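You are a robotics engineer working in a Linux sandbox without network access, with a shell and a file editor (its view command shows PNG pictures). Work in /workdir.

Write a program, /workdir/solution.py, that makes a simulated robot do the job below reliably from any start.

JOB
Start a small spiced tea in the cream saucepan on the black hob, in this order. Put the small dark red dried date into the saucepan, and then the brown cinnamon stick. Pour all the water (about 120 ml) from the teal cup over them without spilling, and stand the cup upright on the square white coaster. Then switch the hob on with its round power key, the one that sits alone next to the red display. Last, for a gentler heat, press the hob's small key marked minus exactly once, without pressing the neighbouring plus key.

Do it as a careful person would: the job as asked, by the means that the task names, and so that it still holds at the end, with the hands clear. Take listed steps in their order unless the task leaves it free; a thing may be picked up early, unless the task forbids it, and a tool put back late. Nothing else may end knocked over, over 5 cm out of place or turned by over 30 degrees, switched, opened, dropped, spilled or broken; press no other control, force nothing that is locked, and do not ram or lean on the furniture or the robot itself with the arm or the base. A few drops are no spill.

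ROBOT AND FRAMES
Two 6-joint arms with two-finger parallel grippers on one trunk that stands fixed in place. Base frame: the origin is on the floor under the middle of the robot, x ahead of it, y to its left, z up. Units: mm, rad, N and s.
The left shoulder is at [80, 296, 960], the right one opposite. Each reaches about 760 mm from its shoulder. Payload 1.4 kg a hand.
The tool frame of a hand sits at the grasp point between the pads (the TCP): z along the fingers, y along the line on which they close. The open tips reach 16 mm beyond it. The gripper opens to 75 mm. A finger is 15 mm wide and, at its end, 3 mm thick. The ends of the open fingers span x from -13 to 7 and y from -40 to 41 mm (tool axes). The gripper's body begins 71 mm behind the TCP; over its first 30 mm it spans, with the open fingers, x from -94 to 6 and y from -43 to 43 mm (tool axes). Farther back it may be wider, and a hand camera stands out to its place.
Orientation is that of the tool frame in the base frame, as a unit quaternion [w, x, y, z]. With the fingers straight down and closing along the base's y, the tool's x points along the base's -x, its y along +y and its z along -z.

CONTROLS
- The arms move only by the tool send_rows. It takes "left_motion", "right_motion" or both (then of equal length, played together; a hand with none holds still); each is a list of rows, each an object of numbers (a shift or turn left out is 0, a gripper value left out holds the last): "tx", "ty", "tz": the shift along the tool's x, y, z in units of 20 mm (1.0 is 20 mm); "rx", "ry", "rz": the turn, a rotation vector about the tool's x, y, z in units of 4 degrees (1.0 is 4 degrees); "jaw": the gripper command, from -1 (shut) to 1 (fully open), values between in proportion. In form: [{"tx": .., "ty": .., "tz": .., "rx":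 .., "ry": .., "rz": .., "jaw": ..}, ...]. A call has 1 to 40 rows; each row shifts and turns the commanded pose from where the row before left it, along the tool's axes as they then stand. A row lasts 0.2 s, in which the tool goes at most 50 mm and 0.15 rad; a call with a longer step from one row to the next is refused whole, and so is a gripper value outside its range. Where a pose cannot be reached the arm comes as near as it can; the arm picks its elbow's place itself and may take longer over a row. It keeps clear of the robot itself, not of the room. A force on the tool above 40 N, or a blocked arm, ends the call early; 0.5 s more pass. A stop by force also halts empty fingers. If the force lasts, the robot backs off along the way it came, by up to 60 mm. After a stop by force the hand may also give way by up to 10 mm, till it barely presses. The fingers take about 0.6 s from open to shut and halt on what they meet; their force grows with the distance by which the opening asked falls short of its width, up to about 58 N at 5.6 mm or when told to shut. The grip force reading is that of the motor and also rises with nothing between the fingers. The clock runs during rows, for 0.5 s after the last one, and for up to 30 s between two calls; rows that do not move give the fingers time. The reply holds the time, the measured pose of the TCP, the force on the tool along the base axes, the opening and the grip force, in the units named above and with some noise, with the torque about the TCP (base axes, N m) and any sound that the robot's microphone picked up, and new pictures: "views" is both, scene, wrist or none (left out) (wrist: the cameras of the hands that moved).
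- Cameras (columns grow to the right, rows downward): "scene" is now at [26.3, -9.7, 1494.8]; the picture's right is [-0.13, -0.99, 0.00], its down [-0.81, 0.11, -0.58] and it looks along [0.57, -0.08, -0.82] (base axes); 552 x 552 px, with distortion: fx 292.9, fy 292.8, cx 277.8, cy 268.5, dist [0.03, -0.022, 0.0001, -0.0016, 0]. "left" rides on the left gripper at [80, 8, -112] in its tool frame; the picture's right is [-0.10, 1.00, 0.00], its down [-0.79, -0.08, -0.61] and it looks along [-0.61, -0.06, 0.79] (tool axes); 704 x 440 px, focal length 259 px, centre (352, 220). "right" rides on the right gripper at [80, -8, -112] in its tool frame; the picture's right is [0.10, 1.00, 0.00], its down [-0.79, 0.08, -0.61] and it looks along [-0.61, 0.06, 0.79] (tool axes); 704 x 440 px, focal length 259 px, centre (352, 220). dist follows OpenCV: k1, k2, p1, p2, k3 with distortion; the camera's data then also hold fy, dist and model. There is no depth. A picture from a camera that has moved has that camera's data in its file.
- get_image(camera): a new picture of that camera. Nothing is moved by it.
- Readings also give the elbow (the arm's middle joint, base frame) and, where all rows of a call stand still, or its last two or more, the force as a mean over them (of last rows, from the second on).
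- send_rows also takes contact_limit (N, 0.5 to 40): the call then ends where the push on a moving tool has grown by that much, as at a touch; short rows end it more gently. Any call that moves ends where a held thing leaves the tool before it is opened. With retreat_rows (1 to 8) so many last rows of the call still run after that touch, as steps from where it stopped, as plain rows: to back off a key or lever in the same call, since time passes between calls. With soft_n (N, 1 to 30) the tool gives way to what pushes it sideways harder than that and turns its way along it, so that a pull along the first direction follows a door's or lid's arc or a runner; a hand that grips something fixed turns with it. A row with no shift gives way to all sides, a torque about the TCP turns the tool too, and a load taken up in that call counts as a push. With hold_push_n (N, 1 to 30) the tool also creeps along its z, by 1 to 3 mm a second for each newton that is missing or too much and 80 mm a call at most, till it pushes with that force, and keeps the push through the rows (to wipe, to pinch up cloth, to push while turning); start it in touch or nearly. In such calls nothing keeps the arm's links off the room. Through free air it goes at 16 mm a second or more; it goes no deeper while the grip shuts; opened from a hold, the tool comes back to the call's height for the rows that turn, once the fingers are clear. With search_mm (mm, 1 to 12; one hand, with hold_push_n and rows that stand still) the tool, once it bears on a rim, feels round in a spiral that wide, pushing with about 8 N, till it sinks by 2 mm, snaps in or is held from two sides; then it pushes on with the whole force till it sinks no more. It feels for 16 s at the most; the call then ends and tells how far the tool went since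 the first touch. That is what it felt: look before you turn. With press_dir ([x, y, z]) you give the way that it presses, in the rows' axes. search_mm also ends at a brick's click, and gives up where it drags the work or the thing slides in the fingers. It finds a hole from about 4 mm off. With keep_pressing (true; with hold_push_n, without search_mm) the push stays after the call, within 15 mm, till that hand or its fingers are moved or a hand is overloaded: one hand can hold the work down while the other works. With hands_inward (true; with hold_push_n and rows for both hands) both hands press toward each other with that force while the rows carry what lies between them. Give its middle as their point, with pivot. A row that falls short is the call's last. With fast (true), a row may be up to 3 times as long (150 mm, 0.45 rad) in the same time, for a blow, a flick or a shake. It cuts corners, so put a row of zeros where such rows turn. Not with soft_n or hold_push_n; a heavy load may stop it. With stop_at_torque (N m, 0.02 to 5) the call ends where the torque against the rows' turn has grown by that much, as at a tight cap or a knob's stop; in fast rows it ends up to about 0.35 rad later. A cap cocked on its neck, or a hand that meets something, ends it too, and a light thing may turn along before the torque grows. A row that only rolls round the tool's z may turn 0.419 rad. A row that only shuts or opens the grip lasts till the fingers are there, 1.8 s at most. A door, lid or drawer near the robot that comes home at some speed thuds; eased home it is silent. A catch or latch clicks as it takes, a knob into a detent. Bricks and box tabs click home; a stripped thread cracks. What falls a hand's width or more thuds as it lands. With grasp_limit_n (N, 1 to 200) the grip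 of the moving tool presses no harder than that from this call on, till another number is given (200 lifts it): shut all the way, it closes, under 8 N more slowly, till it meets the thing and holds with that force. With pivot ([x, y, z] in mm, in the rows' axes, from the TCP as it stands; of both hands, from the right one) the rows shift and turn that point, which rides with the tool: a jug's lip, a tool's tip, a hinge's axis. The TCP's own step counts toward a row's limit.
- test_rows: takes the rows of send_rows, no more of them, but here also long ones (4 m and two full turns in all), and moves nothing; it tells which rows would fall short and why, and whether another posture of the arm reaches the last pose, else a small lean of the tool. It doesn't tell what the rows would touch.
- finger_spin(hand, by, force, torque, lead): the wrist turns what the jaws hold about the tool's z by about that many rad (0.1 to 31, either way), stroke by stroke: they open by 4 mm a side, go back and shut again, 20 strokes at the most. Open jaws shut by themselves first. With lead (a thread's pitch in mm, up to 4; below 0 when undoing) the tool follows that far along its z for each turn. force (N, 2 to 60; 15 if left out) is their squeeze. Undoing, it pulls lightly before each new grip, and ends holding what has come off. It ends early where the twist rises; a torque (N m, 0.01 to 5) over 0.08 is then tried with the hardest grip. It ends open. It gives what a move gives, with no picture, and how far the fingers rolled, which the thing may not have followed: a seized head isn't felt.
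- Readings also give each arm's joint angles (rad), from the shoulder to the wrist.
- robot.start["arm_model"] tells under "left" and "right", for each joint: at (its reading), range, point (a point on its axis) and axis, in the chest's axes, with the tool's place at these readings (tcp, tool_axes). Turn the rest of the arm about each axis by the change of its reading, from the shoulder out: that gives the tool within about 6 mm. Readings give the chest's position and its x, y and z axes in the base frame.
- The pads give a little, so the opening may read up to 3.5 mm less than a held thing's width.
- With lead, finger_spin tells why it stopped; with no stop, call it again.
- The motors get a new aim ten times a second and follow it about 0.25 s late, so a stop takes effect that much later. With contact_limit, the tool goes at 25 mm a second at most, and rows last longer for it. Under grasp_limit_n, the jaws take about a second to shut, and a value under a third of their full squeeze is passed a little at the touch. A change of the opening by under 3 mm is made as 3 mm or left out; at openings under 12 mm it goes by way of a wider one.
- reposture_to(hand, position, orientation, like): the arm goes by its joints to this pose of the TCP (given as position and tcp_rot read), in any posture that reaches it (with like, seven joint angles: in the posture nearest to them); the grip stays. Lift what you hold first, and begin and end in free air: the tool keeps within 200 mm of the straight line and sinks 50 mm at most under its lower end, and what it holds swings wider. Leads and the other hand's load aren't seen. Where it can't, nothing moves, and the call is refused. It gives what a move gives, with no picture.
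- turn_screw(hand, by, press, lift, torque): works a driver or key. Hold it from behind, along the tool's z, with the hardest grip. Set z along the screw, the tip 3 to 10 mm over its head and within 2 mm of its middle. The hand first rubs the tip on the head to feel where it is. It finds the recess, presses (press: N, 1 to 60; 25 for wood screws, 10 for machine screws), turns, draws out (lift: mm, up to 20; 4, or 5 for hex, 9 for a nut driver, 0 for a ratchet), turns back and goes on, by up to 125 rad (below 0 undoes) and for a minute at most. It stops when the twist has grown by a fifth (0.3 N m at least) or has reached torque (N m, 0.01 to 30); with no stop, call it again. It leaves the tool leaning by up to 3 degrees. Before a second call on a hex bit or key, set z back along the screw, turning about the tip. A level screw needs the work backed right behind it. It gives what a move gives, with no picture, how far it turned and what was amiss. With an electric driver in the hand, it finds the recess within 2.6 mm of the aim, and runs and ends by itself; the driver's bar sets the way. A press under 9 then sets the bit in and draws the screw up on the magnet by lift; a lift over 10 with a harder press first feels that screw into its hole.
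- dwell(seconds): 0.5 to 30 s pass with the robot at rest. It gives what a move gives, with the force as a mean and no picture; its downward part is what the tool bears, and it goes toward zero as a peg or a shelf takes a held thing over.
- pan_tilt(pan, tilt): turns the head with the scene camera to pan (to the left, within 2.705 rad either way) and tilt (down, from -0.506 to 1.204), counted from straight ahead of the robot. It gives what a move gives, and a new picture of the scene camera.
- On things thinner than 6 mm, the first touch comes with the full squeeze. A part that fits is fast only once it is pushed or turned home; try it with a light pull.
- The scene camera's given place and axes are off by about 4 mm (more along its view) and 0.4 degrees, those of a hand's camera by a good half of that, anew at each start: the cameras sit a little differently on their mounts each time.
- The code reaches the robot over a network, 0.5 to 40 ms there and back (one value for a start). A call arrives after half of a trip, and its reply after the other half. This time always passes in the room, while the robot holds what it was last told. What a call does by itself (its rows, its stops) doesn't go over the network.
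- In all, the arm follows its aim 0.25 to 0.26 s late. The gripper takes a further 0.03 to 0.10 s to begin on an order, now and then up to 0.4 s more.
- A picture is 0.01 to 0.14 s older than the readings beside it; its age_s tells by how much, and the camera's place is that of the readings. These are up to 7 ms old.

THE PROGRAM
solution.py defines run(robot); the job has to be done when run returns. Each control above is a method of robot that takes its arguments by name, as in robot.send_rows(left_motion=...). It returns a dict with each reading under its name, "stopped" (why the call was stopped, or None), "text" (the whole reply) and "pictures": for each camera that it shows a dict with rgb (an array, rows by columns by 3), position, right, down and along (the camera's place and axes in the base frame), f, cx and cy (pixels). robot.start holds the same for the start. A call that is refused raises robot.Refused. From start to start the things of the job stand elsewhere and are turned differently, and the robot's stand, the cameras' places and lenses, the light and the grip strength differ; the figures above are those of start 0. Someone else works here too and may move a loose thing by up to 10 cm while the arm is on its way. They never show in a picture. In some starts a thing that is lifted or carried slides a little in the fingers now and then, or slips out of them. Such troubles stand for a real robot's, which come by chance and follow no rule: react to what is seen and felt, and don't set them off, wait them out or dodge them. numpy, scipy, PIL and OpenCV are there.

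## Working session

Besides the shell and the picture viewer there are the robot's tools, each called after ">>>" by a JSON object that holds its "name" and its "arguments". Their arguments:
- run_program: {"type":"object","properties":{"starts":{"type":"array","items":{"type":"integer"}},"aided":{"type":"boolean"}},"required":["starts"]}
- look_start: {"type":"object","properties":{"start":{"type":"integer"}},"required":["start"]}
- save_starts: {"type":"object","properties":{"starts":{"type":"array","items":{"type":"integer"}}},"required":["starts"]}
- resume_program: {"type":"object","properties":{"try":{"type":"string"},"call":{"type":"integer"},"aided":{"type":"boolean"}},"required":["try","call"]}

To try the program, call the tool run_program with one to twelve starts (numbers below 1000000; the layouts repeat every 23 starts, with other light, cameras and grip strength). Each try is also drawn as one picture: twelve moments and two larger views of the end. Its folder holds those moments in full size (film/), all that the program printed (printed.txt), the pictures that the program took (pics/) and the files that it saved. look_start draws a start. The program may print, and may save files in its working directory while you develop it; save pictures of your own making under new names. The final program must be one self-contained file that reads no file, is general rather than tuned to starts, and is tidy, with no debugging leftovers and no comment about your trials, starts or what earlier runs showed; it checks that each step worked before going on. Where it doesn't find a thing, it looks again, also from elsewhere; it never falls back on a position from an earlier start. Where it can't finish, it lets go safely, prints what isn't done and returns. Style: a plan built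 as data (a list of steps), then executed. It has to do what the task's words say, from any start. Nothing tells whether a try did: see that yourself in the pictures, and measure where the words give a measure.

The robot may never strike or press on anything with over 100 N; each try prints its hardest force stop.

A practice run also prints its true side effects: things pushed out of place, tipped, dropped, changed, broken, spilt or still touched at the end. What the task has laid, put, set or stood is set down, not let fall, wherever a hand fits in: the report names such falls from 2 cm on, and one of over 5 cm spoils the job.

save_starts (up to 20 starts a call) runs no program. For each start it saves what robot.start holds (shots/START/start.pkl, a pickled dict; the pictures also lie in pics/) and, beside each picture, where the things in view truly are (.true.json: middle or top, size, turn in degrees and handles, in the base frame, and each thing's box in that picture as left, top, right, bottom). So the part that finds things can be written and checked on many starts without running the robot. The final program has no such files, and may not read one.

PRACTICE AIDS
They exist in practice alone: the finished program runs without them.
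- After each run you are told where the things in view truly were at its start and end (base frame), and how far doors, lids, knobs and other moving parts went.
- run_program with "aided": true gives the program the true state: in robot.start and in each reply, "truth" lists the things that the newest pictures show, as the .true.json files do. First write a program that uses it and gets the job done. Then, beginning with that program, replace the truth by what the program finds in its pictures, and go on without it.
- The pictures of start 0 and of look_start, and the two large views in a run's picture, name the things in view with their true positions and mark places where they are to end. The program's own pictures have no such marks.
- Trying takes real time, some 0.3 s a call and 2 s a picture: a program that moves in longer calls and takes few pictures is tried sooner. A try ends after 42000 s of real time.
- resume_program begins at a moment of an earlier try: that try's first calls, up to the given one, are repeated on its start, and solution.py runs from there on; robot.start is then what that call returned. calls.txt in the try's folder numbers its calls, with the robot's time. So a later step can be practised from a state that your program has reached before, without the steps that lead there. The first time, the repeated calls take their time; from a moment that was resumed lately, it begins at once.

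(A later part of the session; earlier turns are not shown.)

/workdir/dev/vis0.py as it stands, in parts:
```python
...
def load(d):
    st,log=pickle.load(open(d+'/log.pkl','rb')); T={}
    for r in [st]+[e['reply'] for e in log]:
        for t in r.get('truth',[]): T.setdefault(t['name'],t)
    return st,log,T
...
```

```bash
cd /workdir; cat dev/src/20_arm.py; cat dev/src/30_see.py
```

```text
# ---------------------------------------------------------------- arms

class Kinematics:
    """Closed-form kinematics of one arm, with the lengths taken from the robot's own arm model."""
    SQUARE = np.array([0, 0, np.pi / 2, 0, np.pi / 2, 0])
    TOOL = turn(1, np.pi / 2)
    LEAST_ELBOW = 0.44

    def __init__(self, model, chest):
        self.live = [i for i, (low, high) in enumerate(model["range"]) if high > low]
        at, limits, axes = (np.array(model[key], float)[self.live] for key in ("at", "range", "axis"))
        points = np.vstack([np.array(model["point"])[self.live], model["tcp"]]) + chest
        for i in range(6):
            step = rotation(axes[i] / norm(axes[i]) * (self.SQUARE[i] - at[i]))
            points[i + 1:] = (points[i + 1:] - points[i]) @ step.T + points[i]
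            axes[i + 1:] = axes[i + 1:] @ step.T
        self.sign = np.sign(axes.sum(axis=1))
        self.low, self.high = limits.T + [[0.03], [-0.03]]
        self.low[2] = self.LEAST_ELBOW
        self.base = points[0] * (1, 1, 0)
        flat = (points - self.base) * (1, 0, 1)
        centre = np.array([flat[4, 0], 0, flat[5, 2]])
        self.shoulder, self.upper, self.fore = flat[1], flat[2] - flat[1], flat[3] - flat[2]
        self.link, self.hand = centre[0] - flat[3, 0], flat[6] - centre

    def chain(self, q):
        """The points (shoulder, elbow, wrist, wrist centre, TCP) and the frames of wrist link and tool."""
        a = (np.asarray(q) - self.SQUARE) * self.sign
        frame = turn(2, a[..., 0])
        points = [self.base + frame @ self.shoulder]
        for i, length in ((1, self.upper), (2, self.fore), (3, self.link * X)):
            frame = frame @ turn(1, a[..., i])
            points.append(points[-1] + frame @ length)
        hand = frame @ turn(2, a[..., 4]) @ turn(0, a[..., 5])
        return points + [points[-1] + hand @ self.hand], frame, hand @ self.TOOL

    def pose(self, q):
        points, _, tool = self.chain(q)
        return points[-1], tool

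    def joints(self, position, tool):
        """Joint angles for tool poses, and by how much each pose is out of reach."""
        hand = tool @ self.TOOL.T
        centre = position - hand @ self.hand - self.base
        swing = np.arctan2(centre[..., 1], centre[..., 0])
        m = turn(2, -swing) @ hand
        pitch = np.arctan2(-m[..., 2, 0], m[..., 0, 0])
        out = norm(centre[..., :2]) - self.link * np.cos(pitch) - self.shoulder[0]
        up = centre[..., 2] + self.link * np.sin(pitch) - self.shoulder[2]
        upper, fore, span = norm(self.upper), norm(self.fore), np.hypot(out, up)
        bend = np.arccos(np.clip((span ** 2 - upper ** 2 - fore ** 2) / (2 * upper * fore), -1, 1))
        shoulder = np.arctan2(out, up) - np.arctan2(fore * np.sin(bend), upper + fore * np.cos(bend))
        elbow = bend - np.arctan2(self.fore[0], self.fore[2])
        a = np.stack([swing, shoulder, elbow, pitch - shoulder - elbow, np.arcsin(np.clip(m[..., 1, 0], -1, 1)),
                      np.arctan2(-m[..., 1, 2], m[..., 1, 1])], axis=-1)
        return a * self.sign + self.SQUARE, excess(span, upper + fore)


class Arm:
    """Drives one arm along paths of motor angles and makes up for the friction and sag of its soft joints."""
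    FRICTION = np.array([0.2, 0.55, 0.5, 0.4, 0.35, 0.35]) * DEG
    BACKLASH = 0.25 * DEG
    ROW_SHIFT, ROW_TURN, MOST_ROWS = 36.0, 0.125, 40

    def __init__(self, robot, name):
        self.robot, self.name = robot, name
        self.kin = Kinematics(robot.start["arm_model"][name], np.array(robot.start["chest position"]))
        self.q = np.array(robot.start[name + "_joint angles"])[self.kin.live]
        self.aim = self.q.copy()        # the angles last commanded
        self.way = np.zeros(6)          # to which side each joint last moved, -1 to 1
        self.opening = robot.start[name + "_gripper_width"]
        self.held = None
        self.reply = robot.start

    def take(self, reply):
        q = np.array(reply[self.name + "_joint angles"])[self.kin.live]
        self.way = np.clip(self.way + (q - self.q) / self.BACKLASH, -1, 1)
        self.q, self.opening, self.reply = q, reply[self.name + "_gripper_width"], reply

    def send(self, rows, **options):
        self.take(self.robot.send_rows(**{self.name + "_motion": rows}, **options))
        return self.reply

    def aims(self, path, pace):
        """Commands, one per row, that take the joints through the waypoints."""
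        steps = [self.q]
        for goal in path:
            position, tool = self.kin.pose(np.linspace(steps[-1], goal, 9))
            turns = rotation_vector(tool[:-1].transpose(0, 2, 1) @ tool[1:])
            rows = 8 * max(norm(np.diff(position, axis=0)).max() / self.ROW_SHIFT, norm(turns).max() / self.ROW_TURN)
            steps += list(np.linspace(steps[-1], goal, int(rows / pace) + 2)[1:])
        sag = self.aim - self.q - self.FRICTION * self.way
        way, aims = self.way, []
        for before, after in zip(steps, steps[1:]):
            way = np.clip(way + (after - before) / (0.12 * DEG), -1, 1)
            aims.append(np.clip(after + sag + self.FRICTION * way, self.kin.low - 0.02, self.kin.high + 0.02))
        return np.array(aims)

    def rows(self, aims):
        position, tool = self.kin.pose(aims)
        back = tool[:-1].transpose(0, 2, 1)
        shifts = (back @ np.diff(position, axis=0)[..., None])[..., 0] / 20
        turns = rotation_vector(back @ tool[1:]) / (4 * DEG)
        return [dict(zip(("tx", "ty", "tz", "rx", "ry", "rz"), row)) for row in np.c_[shifts, turns].tolist()]

    def follow(self, path, pace=1.0, opening=None, **options):
        """Go through waypoints of motor angles. Returns why the arm stopped early, or None."""
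        aims = self.aims(path, pace)
        for first in range(0, len(aims), self.MOST_ROWS):
            part = np.vstack([self.aim, aims[first:first + self.MOST_ROWS]])
            rows = self.rows(part)
            if opening is not None:
                rows[0]["jaw"] = 2 * opening / OPEN - 1
            reply = self.send(rows, **options)
            if reply["stopped"] or "out of reach" in reply["text"]:
                self.aim = self.q + (part[0] - self.q) * 0
                return reply["stopped"] or "out of reach"
            self.aim = part[-1]
            self.way = np.where(abs(part[-1] - part[-2]) > 2 * self.FRICTION, np.sign(part[-1] - part[-2]), self.way)
        return None

    def settle(self, goal, tolerance, tries=4):
        """Nudge the joints until the tool rests within `tolerance` of where the motor angles `goal` put it."""
        position, tool = self.kin.pose(goal)
        for _ in range(tries):
            now, now_tool = self.kin.pose(self.q)
            if norm(now - position) < tolerance and norm(rotation_vector(now_tool.T @ tool)) < 0.6 * DEG * tolerance:
                break
            stopped = self.follow([goal])
            if stopped:
                return stopped
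        return None

    def grip(self, opening, force=200, **options):
        """Set the jaws and give them time to get there."""
        row = {"jaw": 2 * float(np.clip(opening, 0, OPEN)) / OPEN - 1}
        return self.send([row] * 2, grasp_limit_n=force, **options)


# ---------------------------------------------------------------- pictures

class Camera:
    """A pinhole camera; the columns of `axes` are its right, down and along."""

    def __init__(self, position, axes, focal, centre):
        self.position, self.axes, self.focal, self.centre = position, axes, focal, centre

    def depth(self, points):
        return (points - self.position) @ self.axes[:, 2]

    def project(self, points):
        local = (points - self.position) @ self.axes
        return local[..., :2] / np.maximum(local[..., 2:], 5) * self.focal + self.centre

    def on_level(self, pixels, z):
        """Where the rays through pixels meet the height z; far off for rays that never do."""
        flat = (np.asarray(pixels, float) - self.centre) / self.focal
        rays = flat @ self.axes[:, :2].T + self.axes[:, 2]
        return self.position + rays * (z - self.position[2]) / np.minimum(rays[..., 2:], -1e-3)


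class Picture:
    """One undistorted picture, its colours divided by the beige of the worktop and walls."""

    def __init__(self, data):
        focal, centre = np.array([data["f"], data.get("fy", data["f"])]), np.array([data["cx"], data["cy"]]) - 0.5
        rgb = np.ascontiguousarray(data["rgb"])
        if data.get("dist") is not None:
            lens = np.array([[focal[0], 0, centre[0]], [0, focal[1], centre[1]], [0, 0, 1]])
            rgb = cv2.undistort(rgb, lens, np.array(data["dist"], float))
        axes = Rotation.from_matrix(np.array([data["right"], data["down"], data["along"]]).T).as_matrix()
        self.stated = Camera(np.array(data["position"], float), axes, focal, centre)
        image = cv2.GaussianBlur(rgb.astype(np.float32), (0, 0), 0.7)
        r, g, b = sample = image[::3, ::3].reshape(-1, 3).T + 1
        beige = (g > 90) & (r < 248) & (abs(np.log(r / g) - 0.06) < 0.12) & (abs(np.log(g / b) - 0.12) < 0.14)
        white = np.median(sample[:, beige], axis=1) if beige.sum() > 200 else np.array([170.0, 160.0, 142.0])
        self.image = image / white.astype(np.float32)
        self.size = np.array(image.shape[1::-1])
        self.scores = {}

    def score(self, kind):
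        if kind.colour not in self.scores:
            self.scores[kind.colour] = kind.colour(*self.image.transpose(2, 0, 1)).astype(np.float32)
        return self.scores[kind.colour]

    def blank(self):
        return np.zeros(self.image.shape[:2], np.uint8)

    def blobs(self, kind, hidden):
        """The connected patches of a thing's colour, each as (pixels, the colours round it)."""
        mask = ((self.score(kind) > kind.level) & (hidden == 0)).astype(np.uint8)
        count, labels, stats, _ = cv2.connectedComponentsWithStats(cv2.morphologyEx(mask, cv2.MORPH_OPEN, disc(1)))
        for label in range(1, count):
            left, top, width, height, area = stats[label]
            if area < 10:
                continue
            window = np.s_[max(top - 8, 0):top + height + 8, max(left - 8, 0):left + width + 8]
            patch = (labels[window] == label).astype(np.uint8)
            around = (cv2.dilate(patch, disc(6)) > cv2.dilate(patch, disc(3))) & (hidden[window] == 0)
            yield np.argwhere(patch)[:, ::-1] + (window[1].start, window[0].start), self.image[window][around]

    def edges(self, kind, pixels, normals, reach):
        """How far along each outward normal the thing's colour ends; NaN where no clear edge shows."""
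        steps = np.arange(-reach - 3, reach + 3.1, 0.5)
        profile = sample_at(self.score(kind), pixels[:, None] + normals[:, None] * steps[:, None])
        drop = -gaussian_filter1d(profile, 2.0, axis=1, order=1, mode="nearest") * 8
        best = (drop * np.exp(-0.5 * (steps / reach) ** 2))[:, 6:-6].argmax(axis=1) + 6
        rows = np.arange(len(pixels))
        for _ in range(2):
            best = best + np.stack([drop[rows, best + shift] for shift in (-1, 0, 1)]).argmax(axis=0) - 1
        before, peak, after = (drop[rows, best + shift] for shift in (-1, 0, 1))
        offset = steps[best] + 0.25 * (before - after) / np.minimum(before - 2 * peak + after, -1e-6)
        return np.where((peak > 0.55 * kind.level) & (peak >= before) & (peak >= after), offset, np.nan)

    def top_view(self, camera, centre, frame, half, step):
        """The picture resampled on a level patch round `centre`, whose axes are those of `frame`."""
        xs, ys = np.meshgrid(*(np.arange(-h, h + step / 2, step) for h in half))
        pixels = camera.project(centre + np.dstack([xs, ys, 0 * xs]) @ frame.T)
        return cv2.remap(self.image, pixels.astype(np.float32), None, cv2.INTER_LINEAR)

    def ring(self, camera, centre, reach):
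        """The pixel at the middle of the key's white ring that lies within `reach` of `centre`, or None."""
        step, half = 0.5, KEY_RADIUS + 5
        blur = max(1.0, 0.9 * camera.depth(centre) / camera.focal[0])
        grid = np.arange(-half, half + step / 2, step)
        radius = np.hypot(*np.meshgrid(grid, grid))
        pattern = np.exp(-0.5 * ((radius - KEY_RADIUS) / blur) ** 2) + 0.6 * np.exp(-0.5 * (radius / 4) ** 2)
        view = self.top_view(camera, centre, np.eye(3), (half + reach,) * 2, step)[..., 1:].mean(axis=2)
        match = cv2.matchTemplate(np.minimum(view, np.median(view) + 0.45), pattern.astype(np.float32),
                                  cv2.TM_CCOEFF_NORMED)
        _, best, _, at = cv2.minMaxLoc(match)
        shift = np.array(at) * step - reach
        return camera.project(centre + np.r_[shift, 0]) if best > 0.5 and abs(shift).max() < reach - step else None


def disc(radius):
    return cv2.getStructuringElement(cv2.MORPH_ELLIPSE, (2 * radius + 1,) * 2)


def sample_at(image, pixels, outside=0.0):
    return map_coordinates(image, [pixels[..., 1], pixels[..., 0]], order=1, cval=outside, output=float)


def paint(mask, pixels):
    """Fill the convex hull of the pixels."""
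    cv2.fillConvexPoly(mask, cv2.convexHull(np.clip(pixels, -5000, 5000).round().astype(np.int32)), 1)
    return mask


def outline(camera, points, count):
    """Evenly spaced places on the outline of a convex shape: weights that mix its points, and outward normals."""
    pixels = camera.project(points)
    hull = cv2.convexHull(pixels.astype(np.float32), returnPoints=False)[:, 0]
    ahead = np.roll(hull, -1)
    sides = pixels[ahead] - pixels[hull]
    ends = np.cumsum(norm(sides))
    at = (np.arange(count) + 0.5) / count * ends[-1]
    side = np.searchsorted(ends, at)
    part = 1 - (ends[side] - at) / norm(sides[side])
    depth = np.maximum(camera.depth(points), 5)
    near, far = (1 - part) / depth[hull[side]], part / depth[ahead[side]]
    weights = np.zeros((count, len(points)))
    weights[np.arange(count), hull[side]] = near / (near + far)
    weights[np.arange(count), ahead[side]] = far / (near + far)
    return weights, sides[side][:, ::-1] * (1, -1) / norm(sides[side])[:, None]


# ---------------------------------------------------------------- estimate

@dataclass
class Sighting:
    """Points of one thing that were seen at pixels, each measured along one direction of the picture."""
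    name: str
    points: np.ndarray      # in the thing's own frame
    pixels: np.ndarray
    normals: np.ndarray
    noise: float            # of each point alone, in pixels
    shift: float = 0.3      # of all of them together
    swell: float = 0.0      # of the outline's thickness

    @classmethod
    def of_spot(cls, name, point, pixel, noise):
        return cls(name, np.array([point] * 2), np.array([pixel] * 2), np.eye(2), noise, 0.0)


class Estimate:
    """A Gaussian over named blocks of numbers, refined by a robust iterated Kalman step."""

    def __init__(self):
        self.mean, self.cov, self.blocks = np.zeros(0), np.zeros((0, 0)), {}

    def __getitem__(self, name):
        return self.mean[self.blocks[name]]

    def __contains__(self, name):
        return name in self.blocks

    def copy(self):
        other = Estimate()
        other.mean, other.cov, other.blocks = self.mean.copy(), self.cov.copy(), dict(self.blocks)
        return other

    def reset(self, name, mean, spread):
        if name not in self.blocks:
            self.blocks[name] = np.arange(len(spread)) + len(self.mean)
            self.mean, self.cov = np.pad(self.mean, (0, len(spread))), np.pad(self.cov, (0, len(spread)))
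        self.fade(name, 0.0, spread)
        self.mean[self.blocks[name]] = mean

    def fade(self, name, keep, spread):
        """Forget all but the part `keep` of a block that varies about zero by `spread`."""
        block = self.blocks[name]
        self.mean[block] *= keep
        self.cov[block] *= keep
        self.cov[:, block] *= keep
        self.loosen(name, np.sqrt(1 - keep ** 2) * np.asarray(spread))

    def loosen(self, name, spread):
        self.cov[self.blocks[name], self.blocks[name]] += np.square(spread)

    def refined(self, names, misses, noise, shared):
        """The estimate that also explains `misses(estimate)`, which depend on the named blocks, and those misses."""
        new, used = self.copy(), np.concatenate([self.blocks[name] for name in names])
        steps = 1e-3 * np.sqrt(self.cov[used, used]) + 1e-9
        trust = None
        for _ in range(6):
            miss, slope = misses(new), np.zeros((len(noise), len(self.mean)))
            for index, step in zip(used, steps):
                new.mean[index] += step
                slope[:, index] = (misses(new) - miss) / step
                new.mean[index] -= step
            expected = slope @ self.cov @ slope.T + shared
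            if trust is None:
                trust = 1 / (1 + miss ** 2 / (expected.diagonal() + noise ** 2) / 4) ** 2
            for _ in range(3):
                inverse = np.linalg.inv(expected + np.diag(noise ** 2 / trust))
                pull = inverse @ (slope @ (new.mean - self.mean) - miss)
                trust = 1 / (1 + (noise / trust * pull / 2) ** 2)
            before, new.mean = new.mean, self.mean + self.cov @ slope.T @ pull
            if abs(slope @ (new.mean - before)).max() < 0.2:
                break
        new.cov = self.cov - self.cov @ slope.T @ inverse @ slope @ self.cov
        new.cov = (new.cov + new.cov.T) / 2
        return new, misses(new)
```

View /workdir/start0/pics/000_scene.png

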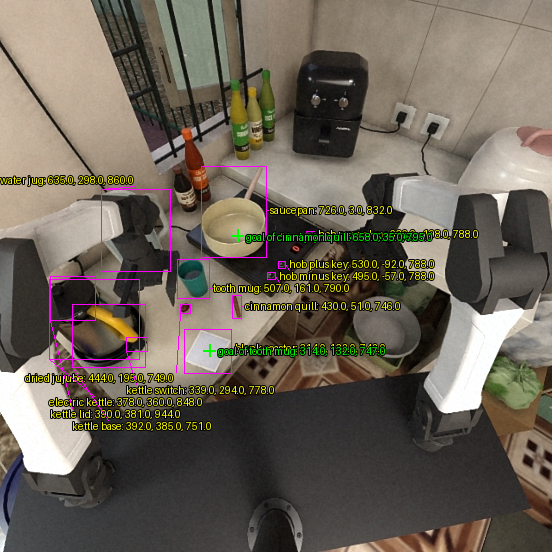

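```bash
cd /workdir; cat dev/e3.py; echo ------; cat dev/feas.py; echo -----; cat dev/tab.py; python3 dev/tab.py; echo ----; sed -n 1,60p dev/vis0.py
```

```text
def jgo(A,q1,**kw):
    q0,_=A.kin.ik(A.p,A.R,A.q()); q1=np.array(q1,float)
    for n in range(1,200):
        P=[A.kin.fk(q0+(q1-q0)*i/n) for i in range(n+1)]; P[0]=(A.p,A.R)
        d=[(a[1].T@(b[0]-a[0]),Rot.from_matrix(a[1].T@b[1]).as_rotvec()) for a,b in zip(P,P[1:])]
        if max(max(np.linalg.norm(t)/40,np.linalg.norm(w)/0.13) for t,w in d)<1: break
    rows=[dict(zip(('tx','ty','tz','rx','ry','rz'),map(float,np.r_[t/20,np.degrees(w)/4]))) for t,w in d]
    for i in range(0,n,39):
        last=i+39>=n
        A.last=A.r.send_rows(**{A.h+'_motion':rows[i:i+39]+[{'tx':0.}]*last},**(kw if last else {}))
        if 'out of reach' in A.last['text'] or A.last['stopped']: print(A.last['text']); raise SystemExit
    A.p,A.R=P[-1]; A.log.append(dict(hand=A.h,p=A.p,R=A.R,reply=A.last))
def run(robot):
    log=[]
    L=Arm(robot,'left',log); Rr=Arm(robot,'right',log)
    T={t['name']:t for t in robot.start['truth']}
    park={}
    for A in (L,Rr):
        A.go(A.p+[-20,0,140],show=False)
        q=A.q(); jgo(A,[q[0],-0.3,1.9,1.1,1.57,0])
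        park[A.h]=[-1.0,-0.3,1.9,1.1,1.57,0]
        jgo(A,park[A.h])
    c=(np.array(T['tooth mug']['centre'])+T['hob minus key']['centre'])/2
    r=robot.pan_tilt(pan=float(np.arctan2(c[1],c[0])),tilt=float(np.arctan2(740,np.hypot(c[0],c[1]))))
    log.append(dict(hand='none',reply=r))
    rng=np.random.default_rng(int(robot.start['left_position'][0]*10))
    for A,n in ((L,N_L),(Rr,N_R)):
        if n==0: continue
        jgo(A,[0.6,-0.3,1.9,1.1,1.57,0]); k=0
        while k<n:
            p=np.array([rng.uniform(330,520),rng.uniform(-100,130),rng.uniform(900,980)])
            b=A.kin.pt[0]; az=np.degrees(np.arctan2(p[1]-b[1],p[0]-b[0]))
            R=lean_rot(az,rng.uniform(-5,35),rng.uniform(-100,100),rng.uniform(-20,20))
            q,e=A.kin.ik(p,R,[0.6,0.5,1.5,1,1.57,0])
            if e>0.5 or (np.minimum(q-A.kin.rng[:,0],A.kin.rng[:,1]-q)<0.1).any() or q[2]<0.6: continue
            cam=p+R@[80,0,-112]; al=R@[-.61,0,.79]; ok=0
            for nme in ('dried jujube','cinnamon quill','blank coaster','hob minus key','tooth mug'):
                d=R.T@(T[nme]['centre']-cam); z=d@[-.61,0,.79]; u=d[1]/z*259; v=d@[-.79,0,-.61]/z*259
                ok+= z>0 and abs(u)<300 and -190<v<-20
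            if ok<3: continue
            jgo(A,q,views='wrist'); k+=1
        jgo(A,[0.6,-0.3,1.9,1.1,1.57,0]); jgo(A,park[A.h])
    pickle.dump((robot.start,log),open('log.pkl','wb'))
------
import sys; sys.path.insert(0,'dev')
from base import *
from scipy.optimize import minimize
def fk(q):
    q=np.atleast_2d(q); n=len(q)
    def Ry(a): return Rot.from_rotvec(np.outer(a,[0,1,0])).as_matrix()
    def Rz(a): return Rot.from_rotvec(np.outer(a,[0,0,1])).as_matrix()
    def Rx(a): return Rot.from_rotvec(np.outer(a,[1,0,0])).as_matrix()
    R=Rz(q[:,0]); p=R@[20,0,0]+[0,0,960]
    R=R@Ry(q[:,1]); p=p+R@[0,0,264]
    R=R@Ry(q[:,2]-np.pi/2); p=p+R@[245,0,60]
    R=R@Ry(q[:,3]); p=p+R@[74,0,0]
    R=R@Rz(np.pi/2-q[:,4])@Rx(q[:,5]); p=p+R@[166.3,0,-44]
    return p,R@np.array([[0,0,1],[0,1,0],[-1,0,0.]])
def hullpts(V,step=6):
    from scipy.spatial import ConvexHull
    V=np.array(V,float); out=[]
    for t in ConvexHull(V).simplices:
        a,b,c=V[t]; n=int(max(np.linalg.norm(a-b),np.linalg.norm(a-c),np.linalg.norm(b-c))/step)+1
        out+=[a+(b-a)*i/n+(c-a)*j/n for i in range(n+1) for j in range(n+1-i)]
    out=np.array(out); _,i=np.unique(np.round(out/step*1.3),axis=0,return_index=True); return np.r_[out[i],V]
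def ring(r,z,n=16):
    a=np.arange(n)*2*np.pi/n; return np.c_[r*np.cos(a),r*np.sin(a),np.full(n,z)]
def box(x,y,z): return [[a,b,c] for a in x for b in y for c in z]
def hand(w,cam=True):
    P=[hullpts([[x,s*(w/2+y),z] for x,y,z in[(3,0,16),(3,3,16),(-13,0,16),(-13,3,16),(8,0,-66),(8,23,-56),(8,23,-66),(-95,0,-54),(-95,23,-56),(-95,23,-66)]]) for s in(-1,1)]
    P+=[hullpts(box((-94,6),(-43,43),(-66,-88))),hullpts(np.r_[ring(29,-88),ring(29,-195)]+[-44,0,0])]
    if cam: P+=[hullpts(box((-20,80),(2,14),(-120,-132))),hullpts(np.array(box((-11,11),(-11,11),(-22,0)))@rv([0,-0.657,0]).T+[80,8,-112])]
    return np.concatenate(P)
def sd(P,D):
    r=np.hypot(P[:,0]-D,P[:,1]); z=P[:,2]
    wall=np.hypot(np.maximum(abs(r-93.5)-1.5,0),np.maximum(z-864.6,0))
    return np.minimum(wall,z-np.where(r<93,792,np.where(r<110,788,740)))
if __name__=='__main__':
  rng=np.random.default_rng(0)
  for cam in(True,):
    H=hand(32,cam)
    for D in(608,654,673,700,720):
        res=[]
        for roll in(0,.5,1,1.57,2.0,-1.57,-2.0):
            N=6000; lo=np.array([-.15,1.0,.42,-.2,1.0,roll-.05]); hi=np.array([.15,1.7,1.0,1.1,2.14,roll+.05]); best=None
            mu=None
            for it in range(7):
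                q=rng.uniform(lo,hi,(N*8,6)) if mu is None else np.clip(mu[rng.integers(len(mu),size=400)]+rng.normal(size=(400,6))*.05*.6**it,lo,hi)
                p,R=fk(q); o=p+R@[-5,0,8]; ok=(np.hypot(o[:,0]-D,o[:,1])<72)&(o[:,2]<900)&(o[:,2]>800); q,p,R,o=q[ok][:600],p[ok][:600],R[ok][:600],o[ok][:600]
                c=[]
                for i in range(len(q)):
                    W=H@R[i].T+p[i]; s=sd(W,D).min(); r=np.hypot(W[:,0]-D,W[:,1]); 
                    c.append(o[i,2]-801+20*max(0,5-s))
                i=np.argsort(c)[:12]; mu=q[i]
                if best is None or c[i[0]]<best[0]: best=(c[i[0]],q[i[0]],o[i[0]]-[D,0,0],np.degrees(np.arccos(-R[i[0]][2,2])))
            print(D,roll,'fall %.0f'%best[0],best[1],best[2].round(0),'lean %.0f'%best[3])
-----
import json,pickle,sys
for s in range(40):
    T={}
    for c in ('scene','left','right'):
        for t in json.load(open(f'shots/{s}/pics/000_{c}.true.json'))['things']: T.setdefault(t['name'],t)
    d=pickle.load(open(f'shots/{s}/start.pkl','rb'))
    def f(n,y=True):
        t=T.get(n)
        if not t: return n[:4]+' --'
        return '%d,%d'%tuple(t['centre'][:2])+(('/%d'%t['yaw']) if y and 'yaw' in t else '')
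    print(s,'date',f('dried jujube'),'cin',f('cinnamon quill'),'cup',f('tooth mug'),'coa',f('blank coaster'),'pan',f('saucepan'),'pw',f('hob power key'),'-',f('hob minus key'),'ket',f('electric kettle'),'jug',f('water jug'),'L',[int(x) for x in d['left_position']],'R',[int(x) for x in d['right_position']], d['head pan, tilt'])
names={}
for s in range(40):
    for c in ('scene','left','right'):
        for t in json.load(open(f'shots/{s}/pics/000_{c}.true.json'))['things']:
            names.setdefault(t['name'],set()).add((tuple(t.get('size',[])),tuple(t.get('foot_top_z',[t['centre'][2]]))))
for n,v in names.items(): print(n,v)
0 date 444,195/-135 cin 430,51/-81 cup 507,161/138 coa 314,132/63 pan 726,3/-25 pw 636,-198 - 495,-57 ket 378,360/-120 jug 635,298/-45 L [389, 223, 886] R [396, -302, 884] [-0.134, 0.956]
1 date 463,91/-62 cin 420,-1/138 cup 511,209/107 coa 269,160/-55 pan 726,3/-25 pw 636,-198 - 495,-57 ket 378,360/-120 jug 635,298/-45 L [389, 221, 887] R [397, -302, 884] [0.089, 1.031]
2 date 496,32/-155 cin 441,7/15 cup 590,161/-108 coa 371,67/115 pan 761,-32/-25 pw 672,-233 - 530,-92 ket 413,324/-120 jug wate -- L [300, 243, 894] R [399, -299, 887] [0.134, 1.052]
3 date 532,86/-19 cin 373,53/114 cup 483,163/84 coa 308,125/-168 pan 726,3/-25 pw 636,-198 - 495,-57 ket 378,360/-120 jug 635,298/-45 L [389, 223, 886] R [397, -303, 884] [-0.087, 0.983]
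4 date 429,13/143 cin 361,28/-180 cup 537,170/-104 coa 327,167/-7 pan 761,-32/-25 pw 672,-233 - 530,-92 ket 413,324/-120 jug 671,263/-45 L [485, 198, 886] R [397, -303, 884] [0.11, 0.916]
5 date 543,100/106 cin 424,8/52 cup 514,233/113 coa 317,187/63 pan 761,39/-25 pw 672,-163 - 530,-21 ket 413,395/-120 jug wate -- L [388, 223, 886] R [397, -300, 884] [0.262, 0.913]
6 date 389,18/-157 cin 453,57/116 cup 491,209/177 coa 314,120/-72 pan 726,3/-25 pw 636,-198 - 495,-57 ket 378,360/-120 jug 635,298/-45 L [389, 218, 886] R [397, -301, 884] [-0.056, 1.08]
7 date 442,116/103 cin 387,71/48 cup 523,293/103 coa 451,204/-38 pan 726,74/-25 pw 636,-127 - 495,14 ket 378,431/-120 jug 635,369/-45 L [399, 299, 893] R [400, -297, 885] [0.099, 0.934]
8 date 352,155/-134 cin 308,90/111 cup 437,266/-54 coa 291,239/32 pan 691,39/-25 pw 601,-163 - 460,-21 ket 342,395/-120 jug 600,333/-45 L [397, 300, 887] R [394, -299, 885] [0.115, 1.007]
9 date 511,85/170 cin 323,60/-14 cup 561,182/43 coa 426,120/-154 pan 726,3/-25 pw 636,-198 - 495,-57 ket 378,360/-120 jug 635,298/-45 L [388, 224, 885] R [394, -299, 884] [-0.073, 0.967]
10 date 460,114/52 cin 469,30/-44 cup 481,231/2 coa 350,63/-92 pan 726,3/-25 pw 636,-198 - 495,-57 ket 378,360/-120 jug 635,298/-45 L [388, 221, 886] R [397, -299, 884] [0.009, 1.025]
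11 date 501,133/-171 cin 421,-29/20 cup 585,168/94 coa 368,115/5 pan 761,-32/-25 pw 672,-233 - 530,-92 ket 413,324/-120 jug 671,263/-45 L [484, 197, 883] R [397, -299, 884] [-0.201, 0.906]
12 date 412,67/64 cin 481,49/-70 cup 508,172/101 coa 301,221/-111 pan 726,3/-25 pw 636,-198 - 495,-57 ket 378,360/-120 jug 635,298/-45 L [389, 222, 886] R [396, -300, 884] [0.23, 0.908]
13 date 409,51/-38 cin 491,123/45 cup 561,194/-144 coa 303,224/64 pan 726,3/-25 pw 636,-198 - 495,-57 ket 378,360/-120 jug 635,298/-45 L [388, 223, 886] R [399, -302, 884] [-0.009, 1.047]
14 date 465,70/-16 cin 373,25/-143 cup 515,187/-44 coa 327,192/138 pan 726,3/-25 pw 636,-198 - 495,-57 ket 378,360/-120 jug 635,298/-45 L [388, 223, 886] R [397, -302, 884] [0.206, 0.984]
15 date 460,17/42 cin 461,109/-25 cup 518,198/-172 coa 321,216/174 pan 761,39/-25 pw 672,-163 - 530,-21 ket 413,395/-120 jug wate -- L [388, 220, 886] R [396, -302, 884] [0.188, 1.014]
16 date 516,52/-108 cin 462,28/-121 cup 523,146/-125 coa 389,100/136 pan 797,3/-25 pw 707,-198 - 566,-57 ket 448,360/-120 jug wate -- L [304, 298, 890] R [397, -299, 884] [0.169, 0.904]
17 date 361,-256/-97 cin 234,-116/121 cup 378,-159/-58 coa 230,-10/4 pan 466,-461/-70 pw hob  -- - 260,-340 ket 471,37/-165 jug 610,-189/-90 L [397, 300, 885] R [397, -297, 884] [-0.62, 1.101]
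18 date 419,176/-63 cin 427,65/-54 cup 501,238/-151 coa 317,157/-167 pan 726,3/-25 pw 636,-198 - 495,-57 ket 378,360/-120 jug 635,298/-45 L [388, 224, 886] R [398, -302, 884] [-0.127, 0.96]
19 date 521,118/86 cin 465,30/-76 cup 560,222/-67 coa 402,93/-114 pan 761,39/-25 pw 672,-163 - 530,-21 ket 413,395/-120 jug wate -- L [385, 225, 889] R [399, -299, 884] [-0.075, 1.026]
20 date 483,194/91 cin 387,129/-163 cup 540,256/-146 coa 319,207/10 pan 761,39/-25 pw 672,-163 - 530,-21 ket 413,395/-120 jug wate -- L [388, 223, 886] R [394, -302, 884] [0.278, 1.04]
21 date 461,236/-88 cin 459,98/134 cup 533,283/-87 coa 356,181/168 pan 726,74/-25 pw 636,-127 - 495,14 ket 378,431/-120 jug 635,369/-45 L [396, 298, 884] R [398, -297, 883] [0.194, 0.874]
22 date 518,91/-107 cin 457,128/-66 cup 544,199/9 coa 269,194/124 pan 726,3/-25 pw 636,-198 - 495,-57 ket 378,360/-120 jug 635,298/-45 L [390, 221, 886] R [394, -300, 884] [0.155, 1.049]
23 date 444,195/-135 cin 430,51/-81 cup 507,161/138 coa 314,132/63 pan 726,3/-25 pw 636,-198 - 495,-57 ket 378,360/-120 jug 635,298/-45 L [388, 222, 885] R [395, -300, 884] [-0.133, 1.044]
24 date 463,91/-62 cin 420,-1/138 cup 511,209/107 coa 269,160/-55 pan 726,3/-25 pw 636,-198 - 495,-57 ket 378,360/-120 jug 635,298/-45 L [390, 223, 885] R [397, -300, 884] [0.227, 1.065]
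25 date 496,32/-155 cin 441,7/15 cup 590,161/-108 coa 371,67/115 pan 761,-32/-25 pw 672,-233 - 530,-92 ket 413,324/-120 jug wate -- L [300, 244, 892] R [398, -299, 883] [0.021, 1.011]
26 date 532,86/-19 cin 373,53/114 cup 483,163/84 coa 308,125/-168 pan 726,3/-25 pw 636,-198 - 495,-57 ket 378,360/-120 jug 635,298/-45 L [388, 218, 886] R [397, -303, 884] [0.148, 0.944]
27 date 429,13/143 cin 361,28/-180 cup 537,170/-104 coa 327,167/-7 pan 761,-32/-25 pw 672,-233 - 530,-92 ket 413,324/-120 jug 671,263/-45 L [485, 196, 886] R [398, -301, 884] [0.213, 0.934]
28 date 543,100/106 cin 424,8/52 cup 514,233/113 coa 317,187/63 pan 761,39/-25 pw 672,-163 - 530,-21 ket 413,395/-120 jug wate -- L [388, 223, 886] R [397, -302, 884] [0.122, 0.986]
29 date 389,18/-157 cin 453,57/116 cup 491,209/177 coa 314,120/-72 pan 726,3/-25 pw 636,-198 - 495,-57 ket 378,360/-120 jug 635,298/-45 L [389, 223, 886] R [397, -301, 884] [0.042, 0.935]
30 date 442,116/103 cin 387,71/48 cup 523,293/103 coa 451,204/-38 pan 726,74/-25 pw 636,-127 - 495,14 ket 378,431/-120 jug 635,369/-45 L [400, 299, 893] R [400, -297, 885] [0.138, 0.97]
31 date 352,155/-134 cin 308,90/111 cup 437,266/-54 coa 291,239/32 pan 691,39/-25 pw 601,-163 - 460,-21 ket 342,395/-120 jug 600,333/-45 L [398, 298, 887] R [393, -300, 884] [0.12, 1.049]
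32 date 511,85/170 cin 323,60/-14 cup 561,182/43 coa 426,120/-154 pan 726,3/-25 pw 636,-198 - 495,-57 ket 378,360/-120 jug 635,298/-45 L [388, 223, 886] R [394, -302, 884] [0.08, 0.939]
33 date 460,114/52 cin 469,30/-44 cup 481,231/2 coa 350,63/-92 pan 726,3/-25 pw 636,-198 - 495,-57 ket 378,360/-120 jug 635,298/-45 L [389, 223, 887] R [397, -302, 884] [0.175, 1.026]
34 date 501,133/-171 cin 421,-29/20 cup 585,168/94 coa 368,115/5 pan 761,-32/-25 pw 672,-233 - 530,-92 ket 413,324/-120 jug 671,263/-45 L [484, 197, 884] R [397, -299, 884] [0.103, 1.042]
35 date 412,67/64 cin 481,49/-70 cup 508,172/101 coa 301,221/-111 pan 726,3/-25 pw 636,-198 - 495,-57 ket 378,360/-120 jug 635,298/-45 L [388, 221, 885] R [396, -302, 884] [0.307, 1.11]
36 date 409,51/-38 cin 491,123/45 cup 561,194/-144 coa 303,224/64 pan 726,3/-25 pw 636,-198 - 495,-57 ket 378,360/-120 jug 635,298/-45 L [387, 224, 885] R [399, -303, 884] [0.11, 0.951]
37 date 465,70/-16 cin 373,25/-143 cup 515,187/-44 coa 327,192/138 pan 726,3/-25 pw 636,-198 - 495,-57 ket 378,360/-120 jug 635,298/-45 L [388, 221, 886] R [397, -302, 884] [0.173, 1.035]
38 date 460,17/42 cin 461,109/-25 cup 518,198/-172 coa 321,216/174 pan 761,39/-25 pw 672,-163 - 530,-21 ket 413,395/-120 jug wate -- L [388, 223, 886] R [397, -302, 884] [0.222, 1.035]
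39 date 516,52/-108 cin 462,28/-121 cup 523,146/-125 coa 389,100/136 pan 797,3/-25 pw 707,-198 - 566,-57 ket 448,360/-120 jug wate -- L [302, 300, 889] R [397, -300, 884] [0.014, 0.976]
dried jujube {((21.0, 29.0, 18.0), (740.0, 758.0))}
saucepan {((341.0, 190.0, 88.0), (788.0, 876.0))}
cinnamon quill {((12.0, 70.0, 12.0), (740.0, 752.0))}
tooth mug {((70.0, 67.0, 100.0), (740.0, 840.0))}
blank coaster {((90.0, 90.0, 4.0), (740.0, 744.0))}
hob power key {((), (788.0,))}
hob minus key {((), (788.0,))}
hob plus key {((), (788.0,))}
kettle switch {((), (778.0,))}
electric kettle {((199.0, 140.0, 185.0), (756.0, 941.0))}
kettle lid {((), (944.0,))}
kettle base {((170.0, 170.0, 23.0), (740.0, 763.0))}
water jug {((185.0, 127.0, 240.0), (740.0, 980.0))}
chopstick {((240.0, 7.0, 7.0), (604.0, 611.0))}
spoon {((160.0, 34.0, 10.0), (604.0, 614.0))}
kitchen desk cutlery tray {((), (609.0,))}
kettle base cord {((), (760.0,))}
kettle base plug {((34.0, 36.0, 43.0), (822.0, 858.0))}
induction hob {((290.0, 350.0, 48.0), (740.0, 788.0))}
soy sauce bottle {((60.0, 60.0, 170.0), (740.0, 910.0))}
induction hob cord {((), (1014.0,))}
fish sauce bottle {((60.0, 60.0, 260.0), (740.0, 1000.0))}
----
import sys; sys.path.insert(0,'dev')
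from base import *; import cv2; from mont import mont
from scipy.optimize import least_squares
def balance(rgb):
    im=cv2.GaussianBlur(rgb.astype(np.float32),(0,0),0.7)
    s=im[::3,::3].reshape(-1,3)+1; u=np.log(s[:,0]/s[:,1]); v=np.log(s[:,1]/s[:,2])
    ok=(s[:,1]>100)&(s.max(1)<245)&(abs(u-0.06)<0.12)&(abs(v-0.12)<0.14)
    return im/np.median(s[ok],0)
def scores(im):
    r,g,b=im.transpose(2,0,1)
    return dict(cup=((g+b)/2-r,.27),pan=(np.minimum(r,g)-b,.12),date=(r-g,.15),stick=(r-b,.2),coaster=(np.minimum(b-r,b-1),.1))
def ring(r,z,n=48):
    a=np.arange(n)*2*np.pi/n; return np.c_[r*np.cos(a),r*np.sin(a),np.full(n,z)]
DIM=dict(pr=95,pb=88,ph=76,pz=4,cr=33.5,cb=26,co=45)
def shapes(T,D=DIM):
    def put(P,t,c=None): return P@rv([0,0,np.radians(t['yaw'])]).T+(t['centre'] if c is None else c)
    S={}
    t=T['saucepan']; c=np.array(t['centre'],float)+rv([0,0,np.radians(t['yaw'])])@[-75.5,0,0]; c[2]=788
    S['pan']=put(np.r_[ring(D['pr'],D['ph']),ring(D['pb'],D['pz'])],t,c)
    S['cup']=put(np.r_[ring(D['cr'],50),ring(D['cb'],-50)],T['tooth mug'])
    S['date']=put(np.concatenate([ring(np.cos(a),np.sin(a),16) for a in np.linspace(-1.4,1.4,9)])*[10.5,14.5,9],T['dried jujube'])
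    S['stick']=put(np.r_[ring(6,35,12),ring(6,-35,12)][:,[0,2,1]],T['cinnamon quill'])
    S['coaster']=put(np.array([[a*D['co'],b*D['co'],2] for a in(-1,1) for b in(-1,1)]),T['blank coaster'])
    return S
class Cam:
    def __init__(s,p,tcp):
        s.R=np.array([p['right'],p['down'],p['along']]); s.p=np.array(p['position']); s.tcp=np.array(tcp); s.f=p['f']; s.c=np.array([p['cx'],p['cy']])-.5
    def proj(s,P,x):
        dR=rv(x[3:]); q=(P-(s.tcp+x[:3]+dR@(s.p-s.tcp)))@dR@s.R.T
        return q[:,:2]/np.maximum(q[:,2:],1)*s.f+s.c,q[:,2]
def gmask(cam,R,w):
    m=np.zeros((440,704),np.uint8); parts=[]
    for s in(-1,1): parts.append([[x,s*(w/2+y),z] for x,y,z in[(3,0,16),(3,3,16),(-13,0,16),(-13,3,16),(8,0,-60),(8,24,-56),(8,24,-66),(-95,0,-60),(-95,24,-60)]])
    parts.append([[x,y,z] for x in(8,-95) for y in(-50,50) for z in(-62,-150)])
    for P in parts:
        uv,_=cam.proj(np.array(P,float)@R.T+cam.tcp,np.zeros(6)); cv2.fillConvexPoly(m,cv2.convexHull(np.clip(uv,-3000,3000).astype(np.int32)),1)
    return cv2.dilate(m,np.ones((15,15),np.uint8))
NRM=ring(1,0,24)[:,:2]
def observe(sc,thr,uv,hidden,gate):
    pm=np.zeros(hidden.shape,np.uint8); cv2.fillConvexPoly(pm,cv2.convexHull(np.clip(uv,-3000,3000).astype(np.int32)),1); pm&=hidden==0
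    A=pm.sum()
    if A<30: return None
    pc=np.argwhere(pm).mean(0)[::-1]
    n,lab,st,cen=cv2.connectedComponentsWithStats(cv2.morphologyEx(((sc>thr)&(hidden==0)).astype(np.uint8),cv2.MORPH_OPEN,np.ones((3,3),np.uint8)))
    cost=[np.linalg.norm(cen[i]-pc)/(gate+.3*A**.5)+abs(np.log(st[i,4]/A)) for i in range(1,n)]
    if not cost or min(cost)>1.2: return None
    m=lab==np.argmin(cost)+1
    lev=np.median(sc[m]); m2=cv2.dilate(m.astype(np.uint8),np.ones((5,5),np.uint8))
    pts=np.argwhere((m2>0)&(sc>lev*.55)&(hidden==0))[:,::-1]
    bad=cv2.dilate(cv2.copyMakeBorder(hidden[1:-1,1:-1],1,1,1,1,0,value=1),np.ones((5,5),np.uint8))
    d=pts@NRM.T; e=pts[d.argmax(0)]; ok=bad[e[:,1],e[:,0]]==0
    pe=np.round(uv[(uv@NRM.T).argmax(0)]+np.clip(cen[np.argmin(cost)+1]-pc,-gate,gate)).astype(int)
    ins=(pe>=0).all(1)&(pe<[704,440]).all(1); ok&=ins; ok[ins]&=bad[pe[ins,1],pe[ins,0]]==0
    return NRM[ok],d.max(0)[ok]+.3
def resid(cam,S,obs,x):
    out=[]
    for k,(N,h) in obs.items():
        uv,_=cam.proj(S[k],x); r=(uv@N.T).max(0)-h
        if k in('date','stick') and len(r)>20: r=r-r.mean()*.9
        out.append(r)
```

```bash
cd /workdir; cat dev/errm.py | head -70; cat dev/mont.py; python3 - <<'E'
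import pickle,cv2,numpy as np
ims=[]
for s in (3,22):
    st,log=pickle.load(open(f'runs/005_start{s}/log.pkl','rb'))
    r=[l for l in log if l['hand']=='none'][0]['reply']
    ims.append(r['pictures']['scene']['rgb'])
    if s==3:
        print({k:v for k,v in r['pictures']['scene'].items() if k!='rgb'})
        for t in r['truth']: print(t)
cv2.imwrite('view/a.png',cv2.resize(np.hstack(ims),None,fx=1.3,fy=1.3,interpolation=cv2.INTER_CUBIC)[...,::-1])
E
```

```text
import sys; sys.path.insert(0,'dev')
from vis0 import *
import vis0
vis0.DIM.update(pr=95,pb=92.8,ph=76.6,pz=10.4,cr=34.7,cb=24.2,co=42.7)
def grav(k,q):
    p,R,P,A=k.fk(q,True); M=[(1,(P[1]+P[2])/2,1.4),(2,(P[2]+P[3])/2,1.0),(3,P[4],.45),(4,P[5],.4),(5,p+R@[-40,0,-100],.7)]
    t=np.zeros(6)
    for j,c,m in M:
        for i in range(j+1): t[i]+=A[i]@np.cross((c-P[i])/1000,[0,0,-9.81*m])
    return t
for d in sys.argv[1:]:
    st,log,T=load(d); S=shapes(T)
    for h in('left','right'):
        k=Kin(st['arm_model'][h],np.array([0,0,960.])); V=[]; qp=None
        for e in log:
            r=e['reply']
            if e['hand']!=h: continue
            q=np.array(r[h+'_joint angles'])[[0,1,3,4,5,6]]
            if h in r['pictures']:
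                o=pose(r,h,S)
                if o is not None and len(o[2])>=3 and np.median(abs(resid(o[1],S,o[2],o[0])))<0.9: V.append((q,o[1],o[2],quat(r[h+'_tcp_rot']),grav(k,q),np.sign(q-qp),o[0]))
            qp=q
        free=np.concatenate([resid(v[1],S,v[2],v[6]) for v in V]); print(d,h,len(V),'free cost',np.log1p(free**2).sum().round(0),len(free))
        def X(v,z,mode):
            q,cam,obs,R,g,sg,_=v; dq=z[:6].copy()
            if 'g' in mode: dq+=z[12:18]*g
            if 's' in mode: dq+=z[18:24]*np.tanh(g/.05)
            if 'b' in mode: dq+=z[24:30]*sg
            a,A=k.fk(q); b,B=k.fk(q+dq); w=Rot.from_matrix(B@A.T@rv(R@z[9:12])).as_rotvec()
            return np.r_[b-a+R@z[6:9]*1000,w]
        for mode in('o','og','os','ob','ogb','oT'):
            sig=np.r_[[.1]*6,[.003 if 'T' not in mode else .02]*3,[.004 if 'T' not in mode else .1]*3,[.02]*6,[.02]*6,[.02]*6]
            f=least_squares(lambda z:np.r_[np.concatenate([resid(v[1],S,v[2],X(v,z,mode)) for v in V]),z/sig],np.zeros(30),loss='soft_l1',x_scale=sig,max_nfev=15)
            z=f.x; dev=np.array([v[6]-X(v,z,mode) for v in V])
            print('  %4s cost %5.0f'%(mode,np.log1p(f.fun[:-30]**2).sum()),'off',np.degrees(z[:6]).round(1),'mount',(z[6:9]*1000).round(1),np.degrees(z[9:12]).round(1),*[(c,np.degrees(z[i:i+6]).round(2)) for c,i in(('g',12),('s',18),('b',24)) if c in mode])
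import sys,cv2,numpy as np
def mont(files,out,cols=3,scale=1,crop=None):
    ims=[]
    for f in files:
        im=cv2.imread(f) if isinstance(f,str) else f
        if crop: im=im[crop[1]:crop[3],crop[0]:crop[2]]
        if scale!=1: im=cv2.resize(im,None,fx=scale,fy=scale,interpolation=cv2.INTER_CUBIC if scale>1 else cv2.INTER_AREA)
        im=im.copy()
        if isinstance(f,str): cv2.putText(im,f[-34:],(3,14),0,0.45,(0,255,255),1)
        ims.append(im)
    h=max(i.shape[0] for i in ims); w=max(i.shape[1] for i in ims)
    rows=(len(ims)+cols-1)//cols
    M=np.zeros((rows*h,cols*w,3),np.uint8)
    for k,i in enumerate(ims): M[k//cols*h:k//cols*h+i.shape[0],k%cols*w:k%cols*w+i.shape[1]]=i
    cv2.imwrite(out,M)
if __name__=='__main__':
    mont(sys.argv[4:],sys.argv[1],int(sys.argv[2]),float(sys.argv[3]))
{'position': array([  25. ,    7.7, 1492.9]), 'right': array([ 0.1078, -0.9942,  0.    ]), 'down': array([-0.8272, -0.0897, -0.5547]), 'along': array([ 0.5515,  0.0598, -0.832 ]), 'f': 281.7, 'cx': 277.8, 'cy': 268.5, 'fy': 281.5, 'dist': array([ 0.03  , -0.022 ,  0.0001, -0.0016,  0.    ]), 'model': 'radial', 'age_s': 0.042}
{'name': 'dried jujube', 'centre': [532.0, 86.0, 749.0], 'size': [21.0, 29.0, 18.0], 'yaw': -19.0, 'tilt': 0, 'foot_top_z': [740.0, 758.0]}
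{'name': 'saucepan', 'centre': [726.0, 3.0, 832.0], 'size': [341.0, 190.0, 88.0], 'yaw': -25.0, 'tilt': 0, 'foot_top_z': [788.0, 876.0], 'handles': [[825.0, -43.0, 861.0]]}
{'name': 'cinnamon quill', 'centre': [373.0, 53.0, 746.0], 'size': [12.0, 70.0, 12.0], 'yaw': 114.0, 'tilt': 0, 'foot_top_z': [740.0, 752.0]}
{'name': 'tooth mug', 'centre': [483.0, 163.0, 790.0], 'size': [70.0, 67.0, 100.0], 'yaw': 84.0, 'tilt': 0, 'foot_top_z': [740.0, 840.0]}
{'name': 'blank coaster', 'centre': [308.0, 125.0, 742.0], 'size': [90.0, 90.0, 4.0], 'yaw': -168.0, 'tilt': 0, 'foot_top_z': [740.0, 744.0]}
{'name': 'hob power key', 'centre': [636.0, -198.0, 788.0], 'handles': [[636.0, -198.0, 790.0]], 'moves': 'slides', 'axis': [0.0, 0.0, -1.0], 'now': -0.0, 'shut_open': [0.0, 2.0]}
{'name': 'hob minus key', 'centre': [495.0, -57.0, 788.0], 'handles': [[495.0, -57.0, 790.0]], 'moves': 'slides', 'axis': [0.0, 0.0, -1.0], 'now': -0.0, 'shut_open': [0.0, 2.0]}
{'name': 'hob plus key', 'centre': [530.0, -92.0, 788.0], 'handles': [[530.0, -92.0, 790.0]], 'moves': 'slides', 'axis': [0.0, 0.0, -1.0], 'now': -0.0, 'shut_open': [0.0, 2.0]}
{'name': 'kettle lid', 'centre': [390.0, 381.0, 944.0], 'handles': [[398.0, 395.0, 967.0]], 'moves': 'turns', 'axis': [0.87, -0.5, 0.0], 'pivot': [365.0, 337.0, 944.0], 'now': -0.0, 'shut_open': [0.0, 82.0]}
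{'name': 'electric kettle', 'centre': [378.0, 360.0, 848.0], 'size': [199.0, 140.0, 185.0], 'yaw': -120.0, 'tilt': 0, 'foot_top_z': [756.0, 941.0], 'handles': [[336.0, 288.0, 871.0]]}
{'name': 'kettle switch', 'centre': [339.0, 294.0, 778.0], 'handles': [[337.0, 289.0, 782.0]], 'moves': 'turns', 'axis': [0.87, -0.5, 0.0], 'pivot': [359.0, 327.0, 778.0], 'now': 0.0, 'shut_open': [0.0, 14.0]}
{'name': 'kettle base', 'centre': [392.0, 385.0, 751.0], 'size': [170.0, 170.0, 23.0], 'yaw': -120.0, 'tilt': 0, 'foot_top_z': [740.0, 763.0]}
{'name': 'kettle base cord', 'centre': [540.0, 479.0, 760.0], 'corners': [[610.0, 492.0, 797.0], [460.0, 449.0, 745.0], [457.0, 443.0, 747.0], [610.0, 492.0, 797.0]], 'top_z': 810.0}
{'name': 'kettle base plug', 'centre': [612.0, 499.0, 840.0], 'size': [34.0, 36.0, 43.0], 'yaw': -45.0, 'tilt': 90, 'foot_top_z': [822.0, 858.0]}
```

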